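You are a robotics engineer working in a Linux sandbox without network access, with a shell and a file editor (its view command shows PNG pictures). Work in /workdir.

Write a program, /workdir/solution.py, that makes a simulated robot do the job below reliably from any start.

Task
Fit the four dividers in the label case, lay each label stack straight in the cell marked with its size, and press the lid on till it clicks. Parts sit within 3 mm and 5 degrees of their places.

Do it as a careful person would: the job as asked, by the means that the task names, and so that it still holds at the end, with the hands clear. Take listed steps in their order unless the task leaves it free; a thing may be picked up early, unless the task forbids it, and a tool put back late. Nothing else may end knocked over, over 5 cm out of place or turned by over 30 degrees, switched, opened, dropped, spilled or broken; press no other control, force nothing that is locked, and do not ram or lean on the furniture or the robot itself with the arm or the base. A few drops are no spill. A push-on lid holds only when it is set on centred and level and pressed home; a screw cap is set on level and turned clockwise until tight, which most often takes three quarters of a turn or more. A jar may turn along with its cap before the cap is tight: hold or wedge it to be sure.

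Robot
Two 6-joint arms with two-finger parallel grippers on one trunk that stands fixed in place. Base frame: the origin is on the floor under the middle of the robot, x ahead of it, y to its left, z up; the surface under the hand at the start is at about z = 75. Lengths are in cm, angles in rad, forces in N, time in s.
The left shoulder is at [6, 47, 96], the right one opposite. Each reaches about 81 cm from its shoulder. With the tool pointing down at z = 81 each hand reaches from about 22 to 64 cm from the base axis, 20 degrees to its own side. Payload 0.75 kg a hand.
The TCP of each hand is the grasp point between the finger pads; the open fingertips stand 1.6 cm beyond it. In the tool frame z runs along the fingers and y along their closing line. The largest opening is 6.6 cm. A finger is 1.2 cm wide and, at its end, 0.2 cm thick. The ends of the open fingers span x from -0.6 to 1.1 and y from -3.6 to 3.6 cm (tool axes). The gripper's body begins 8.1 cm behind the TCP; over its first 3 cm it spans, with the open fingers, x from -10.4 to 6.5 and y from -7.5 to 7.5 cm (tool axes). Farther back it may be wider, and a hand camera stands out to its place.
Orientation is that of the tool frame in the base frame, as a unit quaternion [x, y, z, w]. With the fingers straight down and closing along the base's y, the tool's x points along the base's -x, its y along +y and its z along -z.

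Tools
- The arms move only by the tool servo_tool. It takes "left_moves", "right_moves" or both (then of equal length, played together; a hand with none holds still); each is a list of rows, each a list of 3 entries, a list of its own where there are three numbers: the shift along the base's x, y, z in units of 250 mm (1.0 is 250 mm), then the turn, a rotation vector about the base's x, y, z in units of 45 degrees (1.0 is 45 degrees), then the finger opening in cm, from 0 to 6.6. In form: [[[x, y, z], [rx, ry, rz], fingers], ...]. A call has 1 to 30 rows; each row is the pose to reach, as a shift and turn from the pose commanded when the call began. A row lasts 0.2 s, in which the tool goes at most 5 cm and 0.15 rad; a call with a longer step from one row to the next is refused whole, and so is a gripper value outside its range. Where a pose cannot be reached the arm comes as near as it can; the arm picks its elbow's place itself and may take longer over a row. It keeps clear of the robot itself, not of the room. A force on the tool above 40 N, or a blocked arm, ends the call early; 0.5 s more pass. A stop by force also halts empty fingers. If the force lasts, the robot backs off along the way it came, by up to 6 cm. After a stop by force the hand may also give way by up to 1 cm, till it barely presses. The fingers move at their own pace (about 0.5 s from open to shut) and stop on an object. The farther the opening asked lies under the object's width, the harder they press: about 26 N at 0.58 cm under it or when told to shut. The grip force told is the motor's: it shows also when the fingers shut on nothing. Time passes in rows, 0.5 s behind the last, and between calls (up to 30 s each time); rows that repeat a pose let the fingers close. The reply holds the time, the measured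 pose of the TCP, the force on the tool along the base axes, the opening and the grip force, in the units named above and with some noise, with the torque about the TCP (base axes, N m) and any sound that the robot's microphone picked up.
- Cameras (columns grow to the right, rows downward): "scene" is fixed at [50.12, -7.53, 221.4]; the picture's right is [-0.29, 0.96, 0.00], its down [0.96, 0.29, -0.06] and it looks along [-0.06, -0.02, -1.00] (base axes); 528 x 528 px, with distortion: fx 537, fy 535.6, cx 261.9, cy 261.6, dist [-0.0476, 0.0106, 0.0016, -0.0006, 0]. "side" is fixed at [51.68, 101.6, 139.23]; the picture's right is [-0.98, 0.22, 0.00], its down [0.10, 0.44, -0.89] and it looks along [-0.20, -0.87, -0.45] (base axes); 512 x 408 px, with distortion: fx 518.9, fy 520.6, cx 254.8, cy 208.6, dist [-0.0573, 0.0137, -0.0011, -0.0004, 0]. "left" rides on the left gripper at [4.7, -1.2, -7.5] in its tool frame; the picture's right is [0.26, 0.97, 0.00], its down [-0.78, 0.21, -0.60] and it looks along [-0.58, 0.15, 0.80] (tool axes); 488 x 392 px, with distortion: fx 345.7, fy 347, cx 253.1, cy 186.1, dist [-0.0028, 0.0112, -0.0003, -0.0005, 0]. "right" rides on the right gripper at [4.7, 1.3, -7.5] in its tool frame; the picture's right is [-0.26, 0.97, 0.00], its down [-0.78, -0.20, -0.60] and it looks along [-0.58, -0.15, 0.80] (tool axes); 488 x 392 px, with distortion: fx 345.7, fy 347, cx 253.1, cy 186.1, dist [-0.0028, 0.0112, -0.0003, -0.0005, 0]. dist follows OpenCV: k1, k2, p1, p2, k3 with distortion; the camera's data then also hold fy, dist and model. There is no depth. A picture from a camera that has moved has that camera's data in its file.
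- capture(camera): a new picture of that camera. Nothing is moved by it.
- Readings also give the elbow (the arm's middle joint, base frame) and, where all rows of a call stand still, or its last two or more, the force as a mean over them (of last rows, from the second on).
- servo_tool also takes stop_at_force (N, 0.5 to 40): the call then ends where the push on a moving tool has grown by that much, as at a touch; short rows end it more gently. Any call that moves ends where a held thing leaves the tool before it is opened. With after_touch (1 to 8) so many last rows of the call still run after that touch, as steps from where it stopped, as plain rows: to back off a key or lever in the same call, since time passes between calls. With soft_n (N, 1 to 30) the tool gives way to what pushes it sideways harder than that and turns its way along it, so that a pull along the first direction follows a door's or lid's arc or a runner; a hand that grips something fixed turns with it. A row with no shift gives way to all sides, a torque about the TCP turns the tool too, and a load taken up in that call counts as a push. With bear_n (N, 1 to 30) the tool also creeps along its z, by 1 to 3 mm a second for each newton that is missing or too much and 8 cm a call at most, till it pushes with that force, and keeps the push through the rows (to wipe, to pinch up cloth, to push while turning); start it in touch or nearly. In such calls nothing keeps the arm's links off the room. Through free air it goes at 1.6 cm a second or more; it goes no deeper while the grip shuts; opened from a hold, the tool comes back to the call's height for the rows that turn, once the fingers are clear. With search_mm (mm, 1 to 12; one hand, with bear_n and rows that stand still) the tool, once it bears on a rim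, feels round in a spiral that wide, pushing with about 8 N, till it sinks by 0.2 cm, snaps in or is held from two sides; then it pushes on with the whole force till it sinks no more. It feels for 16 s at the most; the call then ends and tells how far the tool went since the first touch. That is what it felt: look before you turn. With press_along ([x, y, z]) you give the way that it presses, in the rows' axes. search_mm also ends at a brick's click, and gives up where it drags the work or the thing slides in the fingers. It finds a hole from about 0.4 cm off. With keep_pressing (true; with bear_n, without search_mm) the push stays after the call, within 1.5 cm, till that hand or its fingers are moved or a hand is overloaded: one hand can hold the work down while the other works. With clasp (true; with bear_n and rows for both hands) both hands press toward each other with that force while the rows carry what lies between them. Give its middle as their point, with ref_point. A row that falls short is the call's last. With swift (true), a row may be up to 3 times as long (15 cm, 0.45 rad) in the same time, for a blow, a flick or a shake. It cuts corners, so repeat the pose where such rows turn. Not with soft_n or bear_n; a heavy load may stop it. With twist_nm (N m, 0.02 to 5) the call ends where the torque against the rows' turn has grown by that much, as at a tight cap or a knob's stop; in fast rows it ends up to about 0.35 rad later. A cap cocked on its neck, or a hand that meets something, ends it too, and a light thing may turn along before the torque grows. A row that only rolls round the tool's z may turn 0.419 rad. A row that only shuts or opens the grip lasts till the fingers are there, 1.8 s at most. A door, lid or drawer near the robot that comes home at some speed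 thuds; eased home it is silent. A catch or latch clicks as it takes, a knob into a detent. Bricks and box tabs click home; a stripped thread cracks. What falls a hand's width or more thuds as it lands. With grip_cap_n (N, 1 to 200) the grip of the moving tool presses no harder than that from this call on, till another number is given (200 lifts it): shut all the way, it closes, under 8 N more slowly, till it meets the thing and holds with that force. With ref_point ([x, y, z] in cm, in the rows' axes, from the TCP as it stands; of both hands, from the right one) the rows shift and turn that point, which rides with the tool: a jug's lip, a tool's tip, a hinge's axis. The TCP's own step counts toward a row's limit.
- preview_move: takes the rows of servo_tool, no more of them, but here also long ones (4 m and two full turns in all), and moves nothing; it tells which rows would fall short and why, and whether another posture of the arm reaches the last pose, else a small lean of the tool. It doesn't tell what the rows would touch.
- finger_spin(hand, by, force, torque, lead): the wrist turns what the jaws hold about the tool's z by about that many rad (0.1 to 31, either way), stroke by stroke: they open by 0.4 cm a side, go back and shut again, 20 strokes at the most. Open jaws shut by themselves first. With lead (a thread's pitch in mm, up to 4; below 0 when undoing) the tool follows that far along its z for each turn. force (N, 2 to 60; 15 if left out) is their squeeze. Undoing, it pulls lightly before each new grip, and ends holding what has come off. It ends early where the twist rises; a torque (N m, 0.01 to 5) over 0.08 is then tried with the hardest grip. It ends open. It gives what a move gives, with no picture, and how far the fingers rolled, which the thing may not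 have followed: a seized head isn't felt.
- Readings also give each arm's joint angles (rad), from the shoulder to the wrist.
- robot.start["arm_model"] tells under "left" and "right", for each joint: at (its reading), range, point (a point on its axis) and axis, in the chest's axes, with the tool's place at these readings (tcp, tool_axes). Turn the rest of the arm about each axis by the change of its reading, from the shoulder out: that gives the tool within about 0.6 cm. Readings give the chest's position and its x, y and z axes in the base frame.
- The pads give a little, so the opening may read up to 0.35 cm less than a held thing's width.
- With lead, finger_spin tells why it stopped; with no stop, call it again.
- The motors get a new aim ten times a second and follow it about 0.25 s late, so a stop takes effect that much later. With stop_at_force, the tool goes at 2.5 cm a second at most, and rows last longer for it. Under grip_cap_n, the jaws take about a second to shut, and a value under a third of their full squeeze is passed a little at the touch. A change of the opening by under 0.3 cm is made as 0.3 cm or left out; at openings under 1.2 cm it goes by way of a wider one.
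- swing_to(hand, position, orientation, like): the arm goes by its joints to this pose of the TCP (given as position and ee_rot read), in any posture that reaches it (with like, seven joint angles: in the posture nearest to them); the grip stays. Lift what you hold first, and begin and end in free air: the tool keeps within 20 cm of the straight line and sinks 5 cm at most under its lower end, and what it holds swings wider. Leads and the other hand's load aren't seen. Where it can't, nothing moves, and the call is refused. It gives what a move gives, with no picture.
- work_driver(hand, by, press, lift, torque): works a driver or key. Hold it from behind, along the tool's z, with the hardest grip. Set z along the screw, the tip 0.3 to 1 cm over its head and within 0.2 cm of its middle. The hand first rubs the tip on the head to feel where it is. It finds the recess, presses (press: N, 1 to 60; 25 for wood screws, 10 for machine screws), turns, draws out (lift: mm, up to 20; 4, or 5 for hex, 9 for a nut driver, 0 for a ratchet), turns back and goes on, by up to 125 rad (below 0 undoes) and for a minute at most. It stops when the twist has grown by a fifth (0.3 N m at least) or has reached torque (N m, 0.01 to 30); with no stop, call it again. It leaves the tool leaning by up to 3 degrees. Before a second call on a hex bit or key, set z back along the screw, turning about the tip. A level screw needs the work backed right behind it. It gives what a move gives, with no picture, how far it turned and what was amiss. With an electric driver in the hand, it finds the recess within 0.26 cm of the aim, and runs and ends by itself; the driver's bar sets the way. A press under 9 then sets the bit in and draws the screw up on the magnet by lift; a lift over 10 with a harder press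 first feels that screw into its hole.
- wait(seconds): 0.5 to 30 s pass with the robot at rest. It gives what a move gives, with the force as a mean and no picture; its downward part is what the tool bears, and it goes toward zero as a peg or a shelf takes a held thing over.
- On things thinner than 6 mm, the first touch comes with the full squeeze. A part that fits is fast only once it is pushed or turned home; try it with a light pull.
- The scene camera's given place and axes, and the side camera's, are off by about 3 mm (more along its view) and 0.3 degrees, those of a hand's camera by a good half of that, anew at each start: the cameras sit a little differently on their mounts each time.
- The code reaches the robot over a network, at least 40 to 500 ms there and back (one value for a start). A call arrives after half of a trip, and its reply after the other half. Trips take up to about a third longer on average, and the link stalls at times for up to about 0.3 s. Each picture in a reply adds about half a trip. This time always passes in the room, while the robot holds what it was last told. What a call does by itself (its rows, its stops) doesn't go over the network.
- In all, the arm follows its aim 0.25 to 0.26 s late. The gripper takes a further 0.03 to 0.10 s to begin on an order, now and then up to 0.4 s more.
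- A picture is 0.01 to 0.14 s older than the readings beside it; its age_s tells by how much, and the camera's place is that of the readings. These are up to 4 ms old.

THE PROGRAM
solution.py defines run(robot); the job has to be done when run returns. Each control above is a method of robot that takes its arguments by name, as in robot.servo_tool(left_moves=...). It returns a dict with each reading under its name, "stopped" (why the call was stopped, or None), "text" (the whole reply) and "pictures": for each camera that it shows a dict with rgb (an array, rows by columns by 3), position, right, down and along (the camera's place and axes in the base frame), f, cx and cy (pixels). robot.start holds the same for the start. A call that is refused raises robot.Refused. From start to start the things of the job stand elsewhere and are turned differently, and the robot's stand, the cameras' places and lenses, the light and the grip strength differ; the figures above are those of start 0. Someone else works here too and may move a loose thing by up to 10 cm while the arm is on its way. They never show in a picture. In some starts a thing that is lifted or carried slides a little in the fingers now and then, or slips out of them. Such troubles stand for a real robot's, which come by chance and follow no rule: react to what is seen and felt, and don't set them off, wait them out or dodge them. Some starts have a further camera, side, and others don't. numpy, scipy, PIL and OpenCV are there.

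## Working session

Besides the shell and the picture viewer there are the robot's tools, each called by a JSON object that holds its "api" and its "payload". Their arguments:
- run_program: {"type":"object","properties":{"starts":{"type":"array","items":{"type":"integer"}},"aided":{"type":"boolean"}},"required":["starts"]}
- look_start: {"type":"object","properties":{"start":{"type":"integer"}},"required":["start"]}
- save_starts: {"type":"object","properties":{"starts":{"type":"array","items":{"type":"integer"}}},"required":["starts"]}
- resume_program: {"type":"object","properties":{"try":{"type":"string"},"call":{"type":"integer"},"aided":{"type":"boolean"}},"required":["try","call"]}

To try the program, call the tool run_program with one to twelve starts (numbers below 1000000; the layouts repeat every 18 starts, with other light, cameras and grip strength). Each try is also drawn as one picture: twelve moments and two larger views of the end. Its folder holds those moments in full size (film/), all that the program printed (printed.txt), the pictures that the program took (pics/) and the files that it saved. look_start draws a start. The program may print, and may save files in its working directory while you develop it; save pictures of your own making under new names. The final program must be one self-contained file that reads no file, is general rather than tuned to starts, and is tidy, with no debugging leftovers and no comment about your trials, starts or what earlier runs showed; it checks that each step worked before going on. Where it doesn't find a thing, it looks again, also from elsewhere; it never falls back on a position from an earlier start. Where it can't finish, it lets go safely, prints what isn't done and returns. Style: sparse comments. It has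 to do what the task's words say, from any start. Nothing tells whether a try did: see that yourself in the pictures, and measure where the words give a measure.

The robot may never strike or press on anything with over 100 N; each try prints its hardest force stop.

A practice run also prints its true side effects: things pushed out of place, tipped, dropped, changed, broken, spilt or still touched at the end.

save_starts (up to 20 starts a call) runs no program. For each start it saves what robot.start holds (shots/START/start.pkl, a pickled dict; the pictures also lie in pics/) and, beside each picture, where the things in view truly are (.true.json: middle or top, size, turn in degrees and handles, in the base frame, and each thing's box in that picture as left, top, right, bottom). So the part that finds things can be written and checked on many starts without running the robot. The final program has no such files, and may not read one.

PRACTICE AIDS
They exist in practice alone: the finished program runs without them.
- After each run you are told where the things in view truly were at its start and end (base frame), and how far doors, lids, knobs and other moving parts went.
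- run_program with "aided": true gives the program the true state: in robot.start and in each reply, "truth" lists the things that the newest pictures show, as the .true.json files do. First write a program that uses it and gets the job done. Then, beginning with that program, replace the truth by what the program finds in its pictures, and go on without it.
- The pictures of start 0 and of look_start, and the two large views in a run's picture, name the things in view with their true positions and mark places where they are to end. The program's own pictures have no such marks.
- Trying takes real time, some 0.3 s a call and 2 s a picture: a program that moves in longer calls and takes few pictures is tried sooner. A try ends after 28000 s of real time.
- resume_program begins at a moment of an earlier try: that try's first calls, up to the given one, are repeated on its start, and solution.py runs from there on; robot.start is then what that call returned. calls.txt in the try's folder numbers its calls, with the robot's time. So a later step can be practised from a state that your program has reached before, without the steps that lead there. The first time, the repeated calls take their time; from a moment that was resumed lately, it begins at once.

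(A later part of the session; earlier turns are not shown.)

```bash
cd /workdir && cat src/c_world.py src/b_see.py
```

```text
# ---------------------------------------------------------------- what is where

class Body:
    """A pose in a parent body, with its place in the world's filter."""

    def __init__(self, world, name, shapes=(), size=NONE, parent=None, local=None):
        self.world, self.name, self.shapes, self.parent, self.local = world, name, shapes, parent, local
        self.size, self.length, self.width = np.array(size), max(size[:2]), min(size[:2])
        self.slot, self.play, self.source = world.enter(self), on_table(0.7, 3), None

    @property
    def pose(self):
        return self.parent.pose @ self.local if self.parent else self.local

    @property
    def loose(self):
        return self.parent in (None, self.world.table)

    @property
    def shape(self):
        """A second shape tells how the thing looks in a hand or in the case."""
        return self.shapes[0 if self.loose else -1]

    def put(self, T, sigma, parent=None):
        self.parent = parent or self.world.table
        self.local = inv(self.parent.pose) @ T
        self.world.loosen(self.slot, sigma, keep=0)

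    def loosen(self, sigma):
        self.world.loosen(self.slot, sigma)

    def nudge(self, x):
        if self.local is not None:
            self.local = self.local @ twist(x[self.slot])

    def motions(self):
        """For each part of the state that moves the body: slot, centre of turning and the twist it causes."""
        T = self.pose
        return [(self.slot, T[:3, 3], np.kron(np.eye(2), T[:3, :3]))] + (self.parent.motions() if self.parent else [])


class Sighting:
    """The edge points of some bodies that a view should show."""

    def __init__(self, view, bodies, solids):
        eye, parts = view.camera.pose, []
        for k, body in enumerate(bodies):
            shape, T = body.shape, body.pose
            to_eye = unit(apply(inv(T), eye[:3, 3]) - shape.point)
            shown = ((to_eye * shape.seen).sum(1) > 0.02) | ~shape.seen.any(1)
            shown &= ((to_eye * shape.unseen).sum(1) < 0.02) | ~shape.unseen.any(1)
            points = apply(T, shape.point)
            uv, depth = view.project(points), apply(inv(eye), points)[:, 2]
            step = 0.02 * view.focal[0] / np.maximum(depth, 1)
            along, out = (view.project(apply(T, shape.point + 0.02 * d)) - uv for d in (shape.along, shape.out))
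            normal = unit(along)[:, ::-1] * (-1, 1)
            side = (out * normal).sum(1)
            shown &= (depth > 2) & view.free(uv) & (np.linalg.norm(along, axis=1) > 0.2 * step) & (abs(side) > 0.1 * step)
            shown[shown] = ~self.hidden(eye[:3, 3], points[shown], solids)
            columns = (np.full(len(uv), k), shape.point, uv, uv - 10 * out, normal * np.sign(side)[:, None],
                       shape.inner, shape.outer, shape.weight)
            parts.append([column[shown] for column in columns])
        self.bodies = bodies
        self.owner, self.point, self.uv, self.inside, self.normal, self.inner, self.outer, self.weight = map(np.concatenate, zip(*parts))
        self.contrast = tone(self.outer) - tone(self.inner)

    @staticmethod
    def hidden(eye, points, solids):
        hit, distance = np.zeros(len(points), bool), np.linalg.norm(points - eye, axis=1)
        for T, size in solids:
            start = apply(inv(T), eye)
            ray = apply(inv(T), points) - start + 1e-9
            a, b = (-size / 2 - start) / ray, (size / 2 - start) / ray
            enter, leave = np.minimum(a, b).max(1), np.maximum(a, b).min(1)
            hit |= ((np.minimum(leave, 1) - enter) * distance > 0.08) & (leave > 0)
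        return hit

    def shares(self, good):
        """The share of good points: in all, in the worst direction and on the worst body."""
        spans = [(self.normal.T * self.weight * part) @ self.normal + 0.1 * np.eye(2) for part in (1, good)]
        wanted, found = (np.bincount(self.owner, self.weight * part) + 2 for part in (1, good))
        worst = np.linalg.eigvals(np.linalg.solve(*spans)).real.min()
        return np.average(good, weights=self.weight), worst, min(found / wanted)

    def right_hues(self, view):
        """The share of the coloured edges that have their colour inside."""
        rgb = sample(view.sharp, self.inside)
        want, got = channels(self.inner)[:, 1:], channels(rgb)[:, 1:]
        strength = (want ** 2).sum(1)
        bleached = (rgb.max(1) > 245) & (self.inner.max(1) > 220)
        gain = np.clip((got * want).sum(1) / (strength + 1e-6), 0.3 * ~bleached, 1.2)
        right = np.linalg.norm(got - gain[:, None] * want, axis=1) < 0.28
        coloured = (strength > 0.1) | (self.inner.min(1) > 225)
        return right[coloured].mean() if coloured.sum() > 8 else 1.0

    def points(self):
        poses = np.array([body.pose for body in self.bodies])[self.owner]
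        return np.einsum('nij,nj->ni', poses[:, :3, :3], self.point) + poses[:, :3, 3]

    def jacobian(self, view, direction, size):
        """How the points move in the picture, along `direction`, with the state."""
        points = self.points()
        uv = view.project(points)
        slope = np.stack([((view.project(points + 1e-3 * e) - uv) * direction).sum(1) / 1e-3 for e in (X, Y, Z)], 1)
        H = np.zeros((len(points), size))
        for body, share in [(view.camera, -np.ones(len(uv)))] + [(b, self.owner == k) for k, b in enumerate(self.bodies)]:
            for slot, centre, motion in body.motions():
                H[:, slot] += share[:, None] * (np.c_[slope, np.cross(points - centre, slope)] @ motion)
        return uv, H


class World:
    """A Kalman filter over the arms' errors, the cameras' mounts and the poses of all things."""

    def __init__(self):
        self.members, self.cov = [], np.zeros((0, 0))
        self.table = Body(self, 'table', local=pose())  # carries the scene camera's error
        self.table.loosen(np.array([0.7, 0.7, 0, 0, 0, 0.3 * DEG]))

    def enter(self, member):
        if member not in self.members:
            self.members.append(member)
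        self.cov = np.pad(self.cov, (0, 6))
        return slice(len(self.cov) - 6, len(self.cov))

    def loosen(self, slot, sigma, keep=1.0):
        self.cov[slot] *= keep
        self.cov[:, slot] *= keep
        self.cov[slot, slot] += np.diag(np.square(sigma))

    def nudge(self, x):
        for member in self.members:
            member.nudge(x)

    def solids(self):
        return [(body.pose @ pose(centre), size) for body in self.members
                if isinstance(body, Body) and body.shapes and body.local is not None for centre, size in body.shape.boxes]

    def search(self, view, seen):
        """Guesses at where the edge points lie in the picture, within what is known of their places; the best first."""
        few = np.linspace(0, len(seen.uv) - 1, min(len(seen.uv), 150)).astype(int)
        points, weight = seen.points(), seen.weight[few]
        middle, arm = points.mean(0), seen.uv - seen.uv.mean(0)
        H = np.stack([seen.jacobian(view, e, len(self.cov))[1] for e in np.eye(2)], 1)
        shift, radius = H.mean(0), np.sqrt((arm ** 2).sum(1).mean())
        reach = 2 * int(np.clip(1.5 * np.sqrt(np.linalg.eigvalsh(shift @ self.cov @ shift.T)[1]) + 2, 2, 40))

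        def steps(flow):
            slope = np.einsum('ni,nik->k', flow, H) / (arm ** 2).sum()
            count = int(min(2.5 * np.sqrt(slope @ self.cov @ slope), 0.3) * radius / 3 + 0.5)
            return 3 / radius * np.arange(-count, count + 1)

        def trials(angles, zooms):
            for angle, zoom in itertools.product(angles, zooms):
                uv = view.project((1 + zoom) * (points - middle) @ turn(Z * angle).T + middle)
                for score, offset in view.match(uv[few], seen.normal[few], seen.contrast[few], weight, reach):
                    yield score, angle, uv + offset

        guesses = sorted(trials(steps(arm[:, ::-1] * (-1, 1)), [0]), key=lambda guess: -guess[0])
        guesses = sorted([*trials([guesses[0][1]], steps(arm)), *guesses], key=lambda guess: -guess[0])
        distinct = []
        for score, _, uv in guesses:
            if score >= 0.6 * guesses[0][0] and all(np.linalg.norm(uv - other, axis=1).mean() > 6 for other in distinct):
                distinct.append(uv)
        return distinct[:4]

    def refine(self, view, seen, found):
        """Fits the edges from a guess. Gives the merit, the correction and the covariance, and leaves the state as it was."""
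        before, size = [dict(vars(member)) for member in self.members], len(self.cov)
        x = np.zeros(size)

        def restore():
            for member, state in zip(self.members, before):
                vars(member).update(state)

        def solve(H, miss, weight):
            gain = np.eye(size) + (H.T * weight) @ H @ self.cov
            pull = np.linalg.solve(gain, (H.T * weight) @ (miss + H @ x))
            x[:] = self.cov @ pull
            restore()
            self.nudge(x)
            return gain, x @ pull

        for _ in range(2):
            (uv, across), (_, down) = (seen.jacobian(view, e, size) for e in np.eye(2))
            solve(np.r_[across, down], (found - uv).T.ravel(), 1 / len(uv))
        for reach in (6, 4, 2.5, 2):
            seen = Sighting(view, seen.bodies, self.solids())
            if len(seen.uv) < 12:
                restore()
                return 0, x, None
            offset, trust = view.find_edges(seen.uv, seen.normal, seen.outer - seen.inner, reach)
            found = seen.uv + offset[:, None] * seen.normal
            for _ in range(3):
                uv, H = seen.jacobian(view, seen.normal, size)
                miss = ((found - uv) * seen.normal).sum(1)
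                gain, surprise = solve(H, miss, trust / (1 + (3.5 * miss / reach) ** 2) ** 2)
        shares = seen.shares((abs(miss) < 1.2) & (trust > 0.1))
        hues = seen.right_hues(view)
        sound = np.greater_equal(shares, (*seen.bodies[0].shape.least, 0.28)).all() and surprise < 80 and hues > 0.45
        DEV.fit(locals())  #DEV
        restore()
        return sound * shares[0] * hues * (1 - surprise / 200), x, self.cov @ np.linalg.inv(gain)

    def fit(self, view, *bodies):
        """Corrects the state by the bodies' edges in the view, allowing for a push or a slide since they were last seen."""
        seen, best = Sighting(view, bodies, self.solids()), (0, None, None)
        if len(seen.uv) < 12:
            return False
        for play, odds in ((0.07, 1), (1, 0.7)):
            if best[0] < 0.9 * odds:
                for body in bodies:
                    body.loosen(play * body.play)
                for found in self.search(view, seen):
                    merit, x, cov = self.refine(view, seen, found)
                    best = max(best, (odds * merit, x, cov), key=lambda result: result[0])
                    if merit > 0.8:
                        break
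        merit, x, cov = best
        if merit:
            self.nudge(x)
            self.cov = (cov + cov.T) / 2
        return merit > 0


# ---------------------------------------------------------------- arms

DOWN = np.diag([-1.0, 1.0, -1.0])
TIP = np.array([0.3, 0, 1.75])
UPPER_ARM, FOREARM, HAND = np.array([5.97, 0, 29.98]), 30.0, 19.95
REACH, NEAR = 58.3, 38.5
HOUSING = [(-10.4, 0, -8.1), (0, -7.5, -8.1), (0, 7.5, -8.1)]
TRUNK = (83, 83.5, 92, 98), (22, 17.7, 14.7, 0)  # heights, and how far ahead the housing has to stay there


def hand(tip, heading, tilt, lean=0.0):
    """Tool pose with the fingertips at `tip` and the wrist leaning by `tilt` toward `heading` and by `lean` to its left."""
    R = turn(Z * heading * DEG) @ turn(-X * lean * DEG) @ turn(Y * tilt * DEG) @ DOWN
    return pose(tip - R @ TIP, R)


class Arm:
    """Moves the true tool, as the filter knows it, and makes up for the joints' dead bands."""
    DEAD_BAND = np.array([3.0, 14.0, 6.5, 2.0, 3.0, 2.0]) / 1000
    COMPLIANCE = 4.5e-5
    WOBBLE = spread(0.07, 0.25)

    def __init__(self, robot, world, name):
        self.robot, self.world, self.name, self.side = robot, world, name, 1 if name == 'left' else -1
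        self.shoulder = np.array([6.0, 47.0 * self.side, 96.0])
        self.offset, self.wobble, self.slack = np.zeros((3, 6))
        self.offset_slot, self.wobble_slot = world.enter(self), world.enter(self)
        world.loosen(self.offset_slot, np.array([1.2, 1.0, 1.2, 3.0, 1.5, 2.5]) * DEG)
        world.loosen(self.wobble_slot, self.WOBBLE)
        along = unit(np.array([-0.5765, 0.1533 * self.side, 0.8025]))
        right = unit(np.cross(along, Z))
        mount = pose((4.7, -1.25 * self.side, -7.5), np.c_[right, np.cross(along, right), along])
        self.camera = Body(world, 'camera', parent=self, local=mount)
        self.camera.loosen(spread(0.17, 0.15))
        self.fingers, self.fingers_seen = Body(world, 'fingers', parent=self, local=pose()), 0
        self.fingers.play = np.zeros(6)
        self.read(robot.start)
        self.aim, self.opening, self.load = self.forward(self.q)[0], 6.6, None

    def forward(self, q):
        """Tool pose and Jacobian at these joint angles."""
        R, p, axes = np.eye(3), self.shoulder, []
        roll = -self.side * Z
        for angle, axis, link in zip(q, (roll, Y, Y, roll, Y, roll), (NONE, UPPER_ARM, FOREARM * Z, NONE, NONE, HAND * Z)):
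            axes.append((p, R @ axis))
            R = R @ cv2.Rodrigues(axis * angle)[0]
            p = p + R @ link
        at, axis = np.swapaxes(axes, 0, 1)
        return pose(p, R), np.c_[np.cross(axis, p - at), axis].T

    def joints(self, T):
        """Joint angles for a tool pose, elbow up."""
        x, y, z = apply(T, -HAND * Z) - self.shoulder
        upper, span = np.linalg.norm(UPPER_ARM), np.linalg.norm((x, y, z))
        bend = np.arccos(np.clip((span ** 2 - upper ** 2 - FOREARM ** 2) / (2 * upper * FOREARM), -1, 1))
        pitch = np.arctan2(np.hypot(x, y), z) - np.arctan2(FOREARM * np.sin(bend), upper + FOREARM * np.cos(bend))
        bearing, kink = np.arctan2(y, x), np.arctan2(UPPER_ARM[0], UPPER_ARM[2])
        wrist = (turn(Z * bearing) @ turn(Y * (pitch + bend))).T @ T[:3, :3]
        a, b, c = Rotation.from_matrix(wrist).as_euler('ZYZ')
        return np.array([-self.side * bearing, pitch - kink, bend + kink, -self.side * a, b, -self.side * c])

    def stretch(self, T):
        """Distance of the wrist from the shoulder."""
        return np.linalg.norm(apply(T, -HAND * Z) - self.shoulder)

    def reaches(self, T, margin=0.0):
        q, (x, _, z) = self.joints(T) - self.offset, apply(T, HOUSING).T
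        if self.stretch(T) > REACH - margin or (x < np.interp(z - 0.3 * margin, *TRUNK) + margin).any():
            return False
        return q[1] < 1.15 and 0.25 < q[4] < 2.1 and abs(q[5]) < 2.95 - 0.05 * margin

    def within_reach(self, T):
        """T, drawn toward the shoulder as far as need be."""
        toward = unit((self.shoulder - apply(T, -HAND * Z)) * (1, 1, 0))
        return pose(toward * 1.03 * max(0, self.stretch(T) - REACH + 0.3)) @ T

    def read(self, reply):
        told = pose(reply[self.name + '_position'], Rotation.from_quat(reply[self.name + '_ee_rot']).as_matrix())
        self.q = self.joints(told)
        self.gap, self.force = reply[self.name + '_finger_gap'], np.array(reply[self.name + '_force'])
        self.nudge(np.zeros(len(self.world.cov)))

    def nudge(self, x):
        self.offset, self.wobble = self.offset + x[self.offset_slot], self.wobble + x[self.wobble_slot]
        T, self.jacobian = self.forward(self.q + self.offset)
        self.pose = shifted(T, self.wobble)

    def motions(self):
        return [(self.offset_slot, self.pose[:3, 3], self.jacobian), (self.wobble_slot, self.pose[:3, 3], np.eye(6))]

    def plan(self, targets, pace):
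        """Poses to command on the way through the targets: straight over short ways, by the joints over long ones."""
        way = diff(targets[-1], self.pose)
        keep = np.exp(-np.linalg.norm(way[:3]) / 10 - np.linalg.norm(way[3:]) / 0.4)
        self.world.loosen(self.wobble_slot, self.WOBBLE * np.sqrt(1.03 - keep ** 2), keep)
        self.wobble = self.wobble * keep
        path = [self.q + self.offset]
        for target in targets:
            first, last = path[-1], self.joints(shifted(target, -self.wobble))
            start = self.forward(first)[0]
            way = diff(self.forward(last)[0], start)
            angle = max(np.linalg.norm(way[3:]), abs(last - first)[5] - abs(last - first)[3])
            count = int(1.2 * max(np.linalg.norm(way[:3]) / pace, angle / min(0.135, pace / 8))) + 1
            straight = np.linalg.norm(way[:2]) < 6 and angle < 0.5
            for f in np.interp(np.arange(1, count + 1) / count, (0, 0.7, 1), (0, 0.84, 1)):
                path.append(self.joints(shifted(start, way * f)) if straight else first + (last - first) * f)
        aims = [self.aim]
        for before, after in zip(path, path[1:]):
            slack, self.slack = self.slack, np.clip(self.slack + (after - before) / 0.001, -1, 1)
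            reverses = pace < 2.5 and (self.DEAD_BAND * abs(self.slack - slack)).max() > 0.01
            for q in (before, after) if reverses else (after,):
                way = diff(self.forward(q - self.offset + self.DEAD_BAND * self.slack)[0], aims[-1])
                count = int(max(np.linalg.norm(way[:3]) / 4.95, np.linalg.norm(way[3:]) / 0.149)) + 1
                aims += [shifted(aims[-1], way * (k + 1) / count) for k in range(count)]
        return aims[1:]

    def harder(self, force):
        """The command that makes the tool, where it is, press down harder by this force."""
        return self.forward(self.joints(self.aim) - self.COMPLIANCE * force * self.jacobian[2])[0]

    def swivel(self, way):
        """The command that shifts the tool sideways and turns it about the upright by the wrist alone."""
        step = np.r_[NONE, np.linalg.solve(self.jacobian[[0, 1, 5], 3:], way[[0, 1, 5]])]
        slack, self.slack = self.slack, np.clip(self.slack + step / 0.001, -1, 1)
        return self.forward(self.joints(self.aim) + step + self.DEAD_BAND * (self.slack - slack))[0]

    def row(self, aim):
        way = diff(aim, self.aim)
        return [list(way[:3] / 25), list(way[3:] / (np.pi / 4)), self.opening]

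    def anchor(self, gain):
        """In free air, the arm's rest shows where its command lies."""
        self.aim = shifted(self.aim, gain * diff(self.forward(self.q + self.DEAD_BAND * self.slack)[0], self.aim))


# ---------------------------------------------------------------- pictures

HUE = np.eye(3) - 1 / 3  # takes the lightness out of a colour, and with it the shadows


def sample(image, uv):
    grid = uv.reshape(len(uv), -1, 2).astype(np.float32)
    values = cv2.remap(image, grid, None, cv2.INTER_LINEAR, borderMode=cv2.BORDER_REPLICATE)
    return values.reshape(uv.shape[:-1] + image.shape[2:])


def tone(rgb):
    return np.log(np.asarray(rgb, np.float32) + 20)


def channels(rgb):
    """Lightness and two axes of hue."""
    return tone(rgb) @ np.float32([[0.33, 1, 0.55], [0.33, -1, 0.55], [0.33, 0, -1.1]])


def brightness(rgb):
    return tone(rgb).max(-1)


def unit(v):
    return v / (np.linalg.norm(v, axis=-1, keepdims=True) + 1e-9)


class View:
    def __init__(self, picture, camera):
        self.camera, self.rgb = camera, picture['rgb'].astype(np.float32)
        self.focal = np.array([picture['f'], picture.get('fy', picture['f'])])
        self.centre, self.dist = np.array([picture['cx'], picture['cy']]), picture.get('dist', np.zeros(5))
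        self.sharp = cv2.GaussianBlur(self.rgb, (0, 0), 0.6)
        self.soft = tone(cv2.GaussianBlur(self.rgb, (0, 0), 1.2))
        self.mask = np.zeros(self.rgb.shape[:2], np.uint8)

    def project(self, points):
        p = apply(inv(self.camera.pose), points)
        x, y = np.moveaxis(p[..., :2] / np.maximum(p[..., 2:], 0.5), -1, 0)
        r = np.minimum(x * x + y * y, 2)
        k1, k2, p1, p2, k3 = self.dist
        gain = 1 + r * (k1 + r * (k2 + r * k3))
        bent = [x * gain + 2 * p1 * x * y + p2 * (r + 2 * x * x), y * gain + p1 * (r + 2 * y * y) + 2 * p2 * x * y]
        return np.stack(bent, -1) * self.focal + self.centre

    def cover(self, T, hulls):
        for hull in hulls:
            points = apply(T, hull)
            if apply(inv(self.camera.pose), points)[:, 2].max() > 1:
                corners = cv2.convexHull(np.round(self.project(points)).astype(np.int32))
                cv2.fillConvexPoly(self.mask, corners, 1)
                cv2.polylines(self.mask, [corners], True, 1, 6)

    def free(self, uv):
        height, width = self.mask.shape
        u, v = np.moveaxis(np.round(uv).astype(int), -1, 0)
        inside = (u >= 2) & (u < width - 2) & (v >= 2) & (v < height - 2)
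        return inside & (self.mask[np.clip(v, 0, height - 1), np.clip(u, 0, width - 1)] == 0)

    def find_edges(self, uv, normal, contrast, reach):
        """Offset along the normal, and trust, of the nearest step in colour of the expected kind."""
        s = np.arange(-reach - 1.5, reach + 1.6, 0.5)
        across = np.array([-1.5, 0, 1.5])[:, None] * (normal[:, ::-1] * (-1, 1))[:, None, None]
        points = uv[:, None, None] + s[:, None, None] * normal[:, None, None] + across
        hue = contrast @ HUE
        kinds = np.stack([unit(contrast), unit(hue) * (np.linalg.norm(hue, axis=1, keepdims=True) > 40)], 2)
        level = sample(self.sharp, points).mean(2) @ kinds
        slope = (level[:, 2:] - level[:, :-2]).max(2) * self.free(points[:, 1:-1, 1])
        before, here, after, s = slope[:, :-2], slope[:, 1:-1], slope[:, 2:], s[2:-2]
        merit = (here >= before) * (here > after) * np.sqrt(np.maximum(here, 0)) * np.exp(-0.6 * (s / reach) ** 2)
        best = np.arange(len(uv)), merit.argmax(1)
        a, b, c = before[best], here[best], after[best]
        offset = s[best[1]] + 0.5 * np.clip(0.5 * (a - c) / np.minimum(a - 2 * b + c, -1e-6), -1, 1)
        return offset, (merit[best] > 0) * np.clip((b - 2.5) / 8, 0, 1)

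    def match(self, uv, normal, contrast, weight, reach):
        """Scores and shifts at which the edges lie best on the picture."""
        line = np.arange(-reach, reach + 1, 2)
        shifts = np.stack(np.meshgrid(line, line), -1).reshape(-1, 2)
        at = uv[:, None] + shifts
        step = sample(self.soft, at + 2 * normal[:, None]) - sample(self.soft, at - 2 * normal[:, None])
        merit = 0
        for got, wanted, least in ((step, contrast, 0), (step @ HUE, contrast @ HUE, 0.25)):
            size = np.linalg.norm(wanted, axis=1, keepdims=True)
            along = np.maximum((got * unit(wanted)[:, None]).sum(2), 0) * (size > least)
            alike = along / (np.linalg.norm(got, axis=2) + 0.03)
            merit = np.maximum(merit, np.minimum(along / (0.5 * size + 1e-6), 1) * alike ** 4)
        score = weight @ (merit * self.free(at)) * (1 - 0.15 * (shifts ** 2).sum(1) / reach ** 2)
        peak = score == cv2.dilate(score.reshape(len(line), -1), np.ones((5, 5))).ravel()
        return [(score[k], shifts[k]) for k in np.argsort(-score * peak)[:3] if peak[k]]


class Plan:
    """A picture from above as a map of the table at one height."""
    ORIGIN, EXTENT, SCALE = np.array([15.0, -85.0]), (62, 140), 4

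    def __init__(self, view, height):
        x, y = np.indices(np.multiply(self.EXTENT, self.SCALE)) / self.SCALE + self.ORIGIN[:, None, None]
        self.xy = np.stack([x, y], -1)
        uv = view.project(np.stack([x, y, np.full_like(x, height)], -1))
        self.rgb, self.shown = sample(view.sharp, uv), view.free(uv)

    def scores(self, sketch, yaws, look=channels):
        """For each place, how well the sketch fits there and at which yaw."""
        half = np.max([(abs(x) + w / 2, abs(y) + h / 2) for x, y, w, h, _ in sketch], 0)
        rows, cols = np.int32(half * self.SCALE)
        grid = np.moveaxis(np.mgrid[-rows:rows + 1, -cols:cols + 1], 0, -1) / self.SCALE
        padded = cv2.copyMakeBorder(look(self.rgb), rows, rows, cols, cols, cv2.BORDER_REPLICATE)
        scores = []
        for yaw in yaws:
            local = grid @ turn(Z * yaw)[:2, :2]
            image = np.ones(grid.shape[:2] + (3,)) * sketch[0][4]
            for x, y, w, h, colour in sketch:
                inside = np.clip((np.array([w, h]) / 2 - abs(local - (x, y))) * self.SCALE + 0.5, 0, 1)
                image += inside.prod(2)[..., None] * (colour - image)
            pattern = look(cv2.GaussianBlur(image, (0, 0), 0.9))
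            scores.append(cv2.matchTemplate(padded, pattern, cv2.TM_CCOEFF_NORMED))
        return np.max(scores, 0) * self.shown, np.asarray(yaws)[np.argmax(scores, 0)]

    def plain(self, size):
        """Where the ground is pale and not strongly coloured."""
        mean = cv2.blur(self.rgb, (size * self.SCALE,) * 2)
        return (mean.min(2) > 0.6 * mean.max(2)) & (mean.mean(2) > 0.5 * np.percentile(self.rgb.mean(2), 97))

    def hue(self):
        hue = cv2.blur(channels(self.rgb), (9, 7))[..., 1:]
        return hue - 0.6 * np.median(hue[(abs(hue).max(2) < 0.2) & self.plain(2)], 0)

    def banded(self):
        """Where a patch between dark ends is brighter or more coloured than the ground."""
        light = brightness(self.rgb)
        patch = cv2.blur(cv2.morphologyEx(light, cv2.MORPH_CLOSE, np.ones((4, 4))), (7, 7))
        dark = cv2.erode(cv2.blur(light, (1, 7)), np.ones((3, 5)))
        ends = np.max([np.roll(dark, 8 * s, 1) for s in SIGNS], 0)
        ground = cv2.dilate(cv2.medianBlur(np.uint8(self.rgb[..., 1]), 33), np.ones((25, 25)))
        ground = tone(np.maximum(ground, 0.45 * np.percentile(self.rgb, 98)))
        colour = np.linalg.norm(self.hue(), axis=2)
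        return np.clip((patch - ends) / 0.4, 0, 1) * np.clip((patch - ground + colour - 0.05) / 0.25, 0, 1)

    def likeness(self, places, colours):
        """How near the hue at each place is to each colour, which glare may pale."""
        got = self.hue()[tuple(np.int32((places - self.ORIGIN) * self.SCALE).T)]
        full = channels(colours)[:, None, 1:]
        strength = np.minimum(np.maximum((got * unit(full)).sum(2), 0.16), 1.1 * np.linalg.norm(full, axis=2))
        miss = np.linalg.norm(got - strength[..., None] * unit(full), axis=2)
        return 1 / (1 + (miss / (0.08 + 0.12 * strength)) ** 3)

    def inside(self, T, size):
        return (abs((self.xy - T[:2, 3]) @ T[:2, :2]) < size[:2] / 2).all(2)

    def best(self, score, yaw):
        at = np.unravel_index(score.argmax(), score.shape)
        return score[at], self.xy[at], yaw[at]

    def peaks(self, score, yaw, count, apart):
        for _ in range(count):
            peak = self.best(score, yaw)
            score = score * (np.linalg.norm(self.xy - peak[1], axis=2) > apart)
            yield peak
```

```bash
cd /workdir && cat t51.py; cat devtools.py | head -120; ls runs/030_start3022 | head -50; grep -n "==\|trouble\|draw" runs/030_start3022/log.txt | head -60
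```

```text
import devtools,numpy as np,cv2,sys
d='runs/029_start3014'
rob=devtools.Replay(d); ns=devtools.load(rob,'/tmp/fits'); globals().update({k:v for k,v in ns.items() if not k.startswith('__')})
DEV.quiet=True
job=DEV.restore(d+'/job205.pkl'); rob.n=205
for h in (90,55):
    print([a.joints(hand((3,22*a.side,98),h*a.side,0)) for a in job.arms])
try: job.lay_stack(job.stacks[2])
except (devtools.End,Trouble) as e: print(e)
import numpy as np, cv2, pickle, os, time, gzip
np.set_printoptions(precision=2,suppress=True,linewidth=200)
PARTS=['a_base','b_see','c_world','d_job','e_steps']
def source(dev=True,src='src'):
    s=''.join(open(f'/workdir/{src}/{p}.py').read() for p in PARTS)
    if not dev: s=''.join(l for l in s.splitlines(True) if not l.rstrip().endswith('#DEV'))
    return s
class Dev:
    def __init__(s,out='fits',draw=True): s.n=0; s.k=0; s.out=out; s.draw=draw; s.ns=None; s.quiet=False; s.pic=0; os.makedirs(out,exist_ok=True)
    def say(s,*a): print(*[f'c{s.rob.n}']*(a[0]=='=='),*[np.round(x,2) if isinstance(x,(float,np.floating,np.ndarray)) else x for x in a],flush=True)
    def save(s,job):
        class P(pickle.Pickler):
            def persistent_id(_,o): return 'robot' if o is job.robot else None
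        if isinstance(s.rob,Recorder): P(open(f'job{s.rob.n}.pkl','wb')).dump(job)
    def true(s,job,thing,label,place=None):
        ns=s.ns; tr=s.rob.last.get('truth'); tr=tr.get('things') if isinstance(tr,dict) else tr; out=[]
        if place is not None: out+=[job.misfit(thing,place)/ns['spread'](1,1)]
        if tr:
            name='label stack' if thing in job.stacks else 'case lid' if thing is job.lid else 'label case' if thing is job.case else thing.name
            c=[t for t in tr if t['name']==name]; k=[t for t in tr if t['name']=='label case']
            if c:
                t=min(c,key=lambda t:np.linalg.norm(t['centre']-thing.pose[:3,3]-[0,0,1]))
                if place is None: out+=['true-est',np.array(t['centre'][:2])-thing.pose[:2,3]]
                elif k:
                    C=ns['flat'](*k[0]['centre'][:2],75,np.radians(k[0]['yaw']+90))@place; T=ns['flat'](*t['centre'][:2],t['foot_top_z'][0],np.radians(t['yaw']+90*('divider' not in name)))
                    d=ns['inv'](C)@T; out+=['true',d[:3,3],int(round((np.degrees(ns['yaw_of'](d))+90)%180-90)),t['tilt']]
        s.say(' '*2*(label!='placed')+label,*out)
    def peek(s,job,thing,label,place=None):
        if getattr(s,'peeking',False): s.rob.capture(camera='scene'); s.true(job,thing,label,place)
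    def trouble(s,job,thing):
        if isinstance(s.rob,Recorder): s.say('  (trouble at call',s.rob.n,')')
    def restore(s,path):
        class U(pickle.Unpickler):
            def persistent_load(_,o): return s.rob
        return U(open(path,'rb')).load()
    def move(s,L):
        ns=s.ns; r=s.reply
        if s.quiet and not r['stopped']: return
        for arm,t in L['ways'].items():
            e=ns['diff'](arm.pose,t[-1]) if t else np.zeros(6)
            print(f"  t{r['time']:.0f} c{s.rob.n} {arm.name[0]} n{len(L['aims'][arm])}",np.round(arm.pose[:3,3],1),'err',np.round(e[:3]*10,1),np.round(e[3:]*57.3,1),'F',np.round(arm.force),'g',arm.gap,(r['stopped'] or '')[:110],' '.join(x for x in r['text'].split('\n') if any(w in x.lower() for w in ('sound','click','thud','heard'))),flush=True)
    def fit(s,L):
        view,seen=L['view'],L['seen']; good=(abs(L['miss'])<1.2)&(L['trust']>.1); hue=seen.right_hues(view); ok=L['sound'] if 'sound' in L else not(L['share']<L['least'] or L['surprise']>80 or hue<.45); sh=L.get('shares') or (L['share'],0)
        s.n+=1; names='+'.join(b.name[:5] for b in seen.bodies) if len(seen.bodies)<4 else f"{seen.bodies[0].name[:5]}+{len(seen.bodies)-1}"
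        rms=np.sqrt(np.mean(L['miss'][good]**2)) if good.any() else 9
        print(f"  fit{s.n} {view.camera.parent.name[0]} {names} n{len(good)} share {sh[0]:.2f} {sh[1]:.2f} rms {rms:.2f} sur {L['surprise']:.0f} hue {hue:.2f}",'' if ok else 'FAIL',flush=True)
        if s.draw:
            z=2; im=cv2.resize(((view.rgb/255)**.8*255).astype(np.uint8)[:,:,::-1],None,fx=z,fy=z,interpolation=cv2.INTER_CUBIC).copy()
            cv2.drawContours(im,cv2.findContours(cv2.resize(view.mask,None,fx=z,fy=z),cv2.RETR_LIST,cv2.CHAIN_APPROX_SIMPLE)[0],-1,(160,90,0),1)
            for u,g in zip(view.project(seen.points()),good): cv2.circle(im,tuple(np.round(((u+.5)*z-.5)*8).astype(int)),12,(0,255,0) if g else (0,0,255),-1,cv2.LINE_AA,3)
            cv2.imwrite(f'{s.out}/{s.n:03d}.jpg',im,[cv2.IMWRITE_JPEG_QUALITY,88])
class Recorder:
    def __init__(s,robot):
        s.robot=robot; s.start=robot.start; s.Refused=robot.Refused; s.f=open('tape.pkl','wb'); s.n=0; s.last=robot.start; s.put('start',{},robot.start)
    def put(s,name,kw,r):
        r=dict(r); r['pictures']={c:dict(p,rgb=cv2.imencode('.png',p['rgb'])[1]) for c,p in r.get('pictures',{}).items()}
        pickle.dump((name,kw,r),s.f); s.f.flush()
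    def __getattr__(s,name):
        def call(**kw):
            r=getattr(s.robot,name)(**kw); s.n+=1; s.last=r; s.put(name,kw,r); return r
        return call
def tape(path):
    out=[]
    with open(path+'/tape.pkl','rb') as f:
        while True:
            try: name,kw,r=pickle.load(f)
            except Exception: return out
            for p in r['pictures'].values(): p['rgb']=cv2.imdecode(p['rgb'],1)
            out.append((name,kw,r))
class End(BaseException): pass
class Replay:
    class Refused(Exception): pass
    def __init__(s,path): s.t=tape(path); s.start=s.last=s.t[0][2]; s.n=0
    def __getattr__(s,name):
        def call(**kw):
            if s.n+1>=len(s.t): raise End('tape end')
            n,k,r=s.t[s.n+1]
            if n!=name or k.get('camera')!=kw.get('camera'): raise End(f'diverged at {s.n+1}: {name} {kw.get("camera")} vs {n} {k.get("camera")}')
            s.n+=1; s.last=r; return r
        return call
def load(rob=None,out='fits',draw=True,src='src'):
    import types,sys
    m=types.ModuleType('sol'); sys.modules['sol']=m; ns=m.__dict__
    D=Dev(out,draw); ns['DEV']=D; D.ns=ns; D.rob=rob
    exec(compile(source(src=src),'sol','exec'),ns); return ns
calls.txt
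film
film.png
fits
job111.pkl
job15.pkl
job154.pkl
job193.pkl
job216.pkl
job255.pkl
job279.pkl
job3.pkl
job319.pkl
job359.pkl
job362.pkl
job365.pkl
job380.pkl
job383.pkl
job70.pkl
log.txt
pics
printed.txt
solution.py
tape.pkl
4:c3 == case 0
38:c15 == long divider 0
39:draw -3.0
114:c70 == long divider 0
166:c111 == short divider 0
218:c154 == short divider 0
268:c193 == XL 0
300:c216 == S 0
361:  (trouble at call 255 )
362:c255 == S 1
404:c279 == 5XL 0
454:c319 == 6XL 0
503:c359 == XXXL 0
505:  (trouble at call 359 )
506:c359 == XXXL 1
516:  (trouble at call 362 )
517:c362 == XXXL 2
527:  (trouble at call 365 )
528:c365 == XXXL 3
546:  (trouble at call 380 )
547:c380 == XXXL 4
557:  (trouble at call 383 )
558:c383 == XXXL 5
568:  (trouble at call 386 )
```

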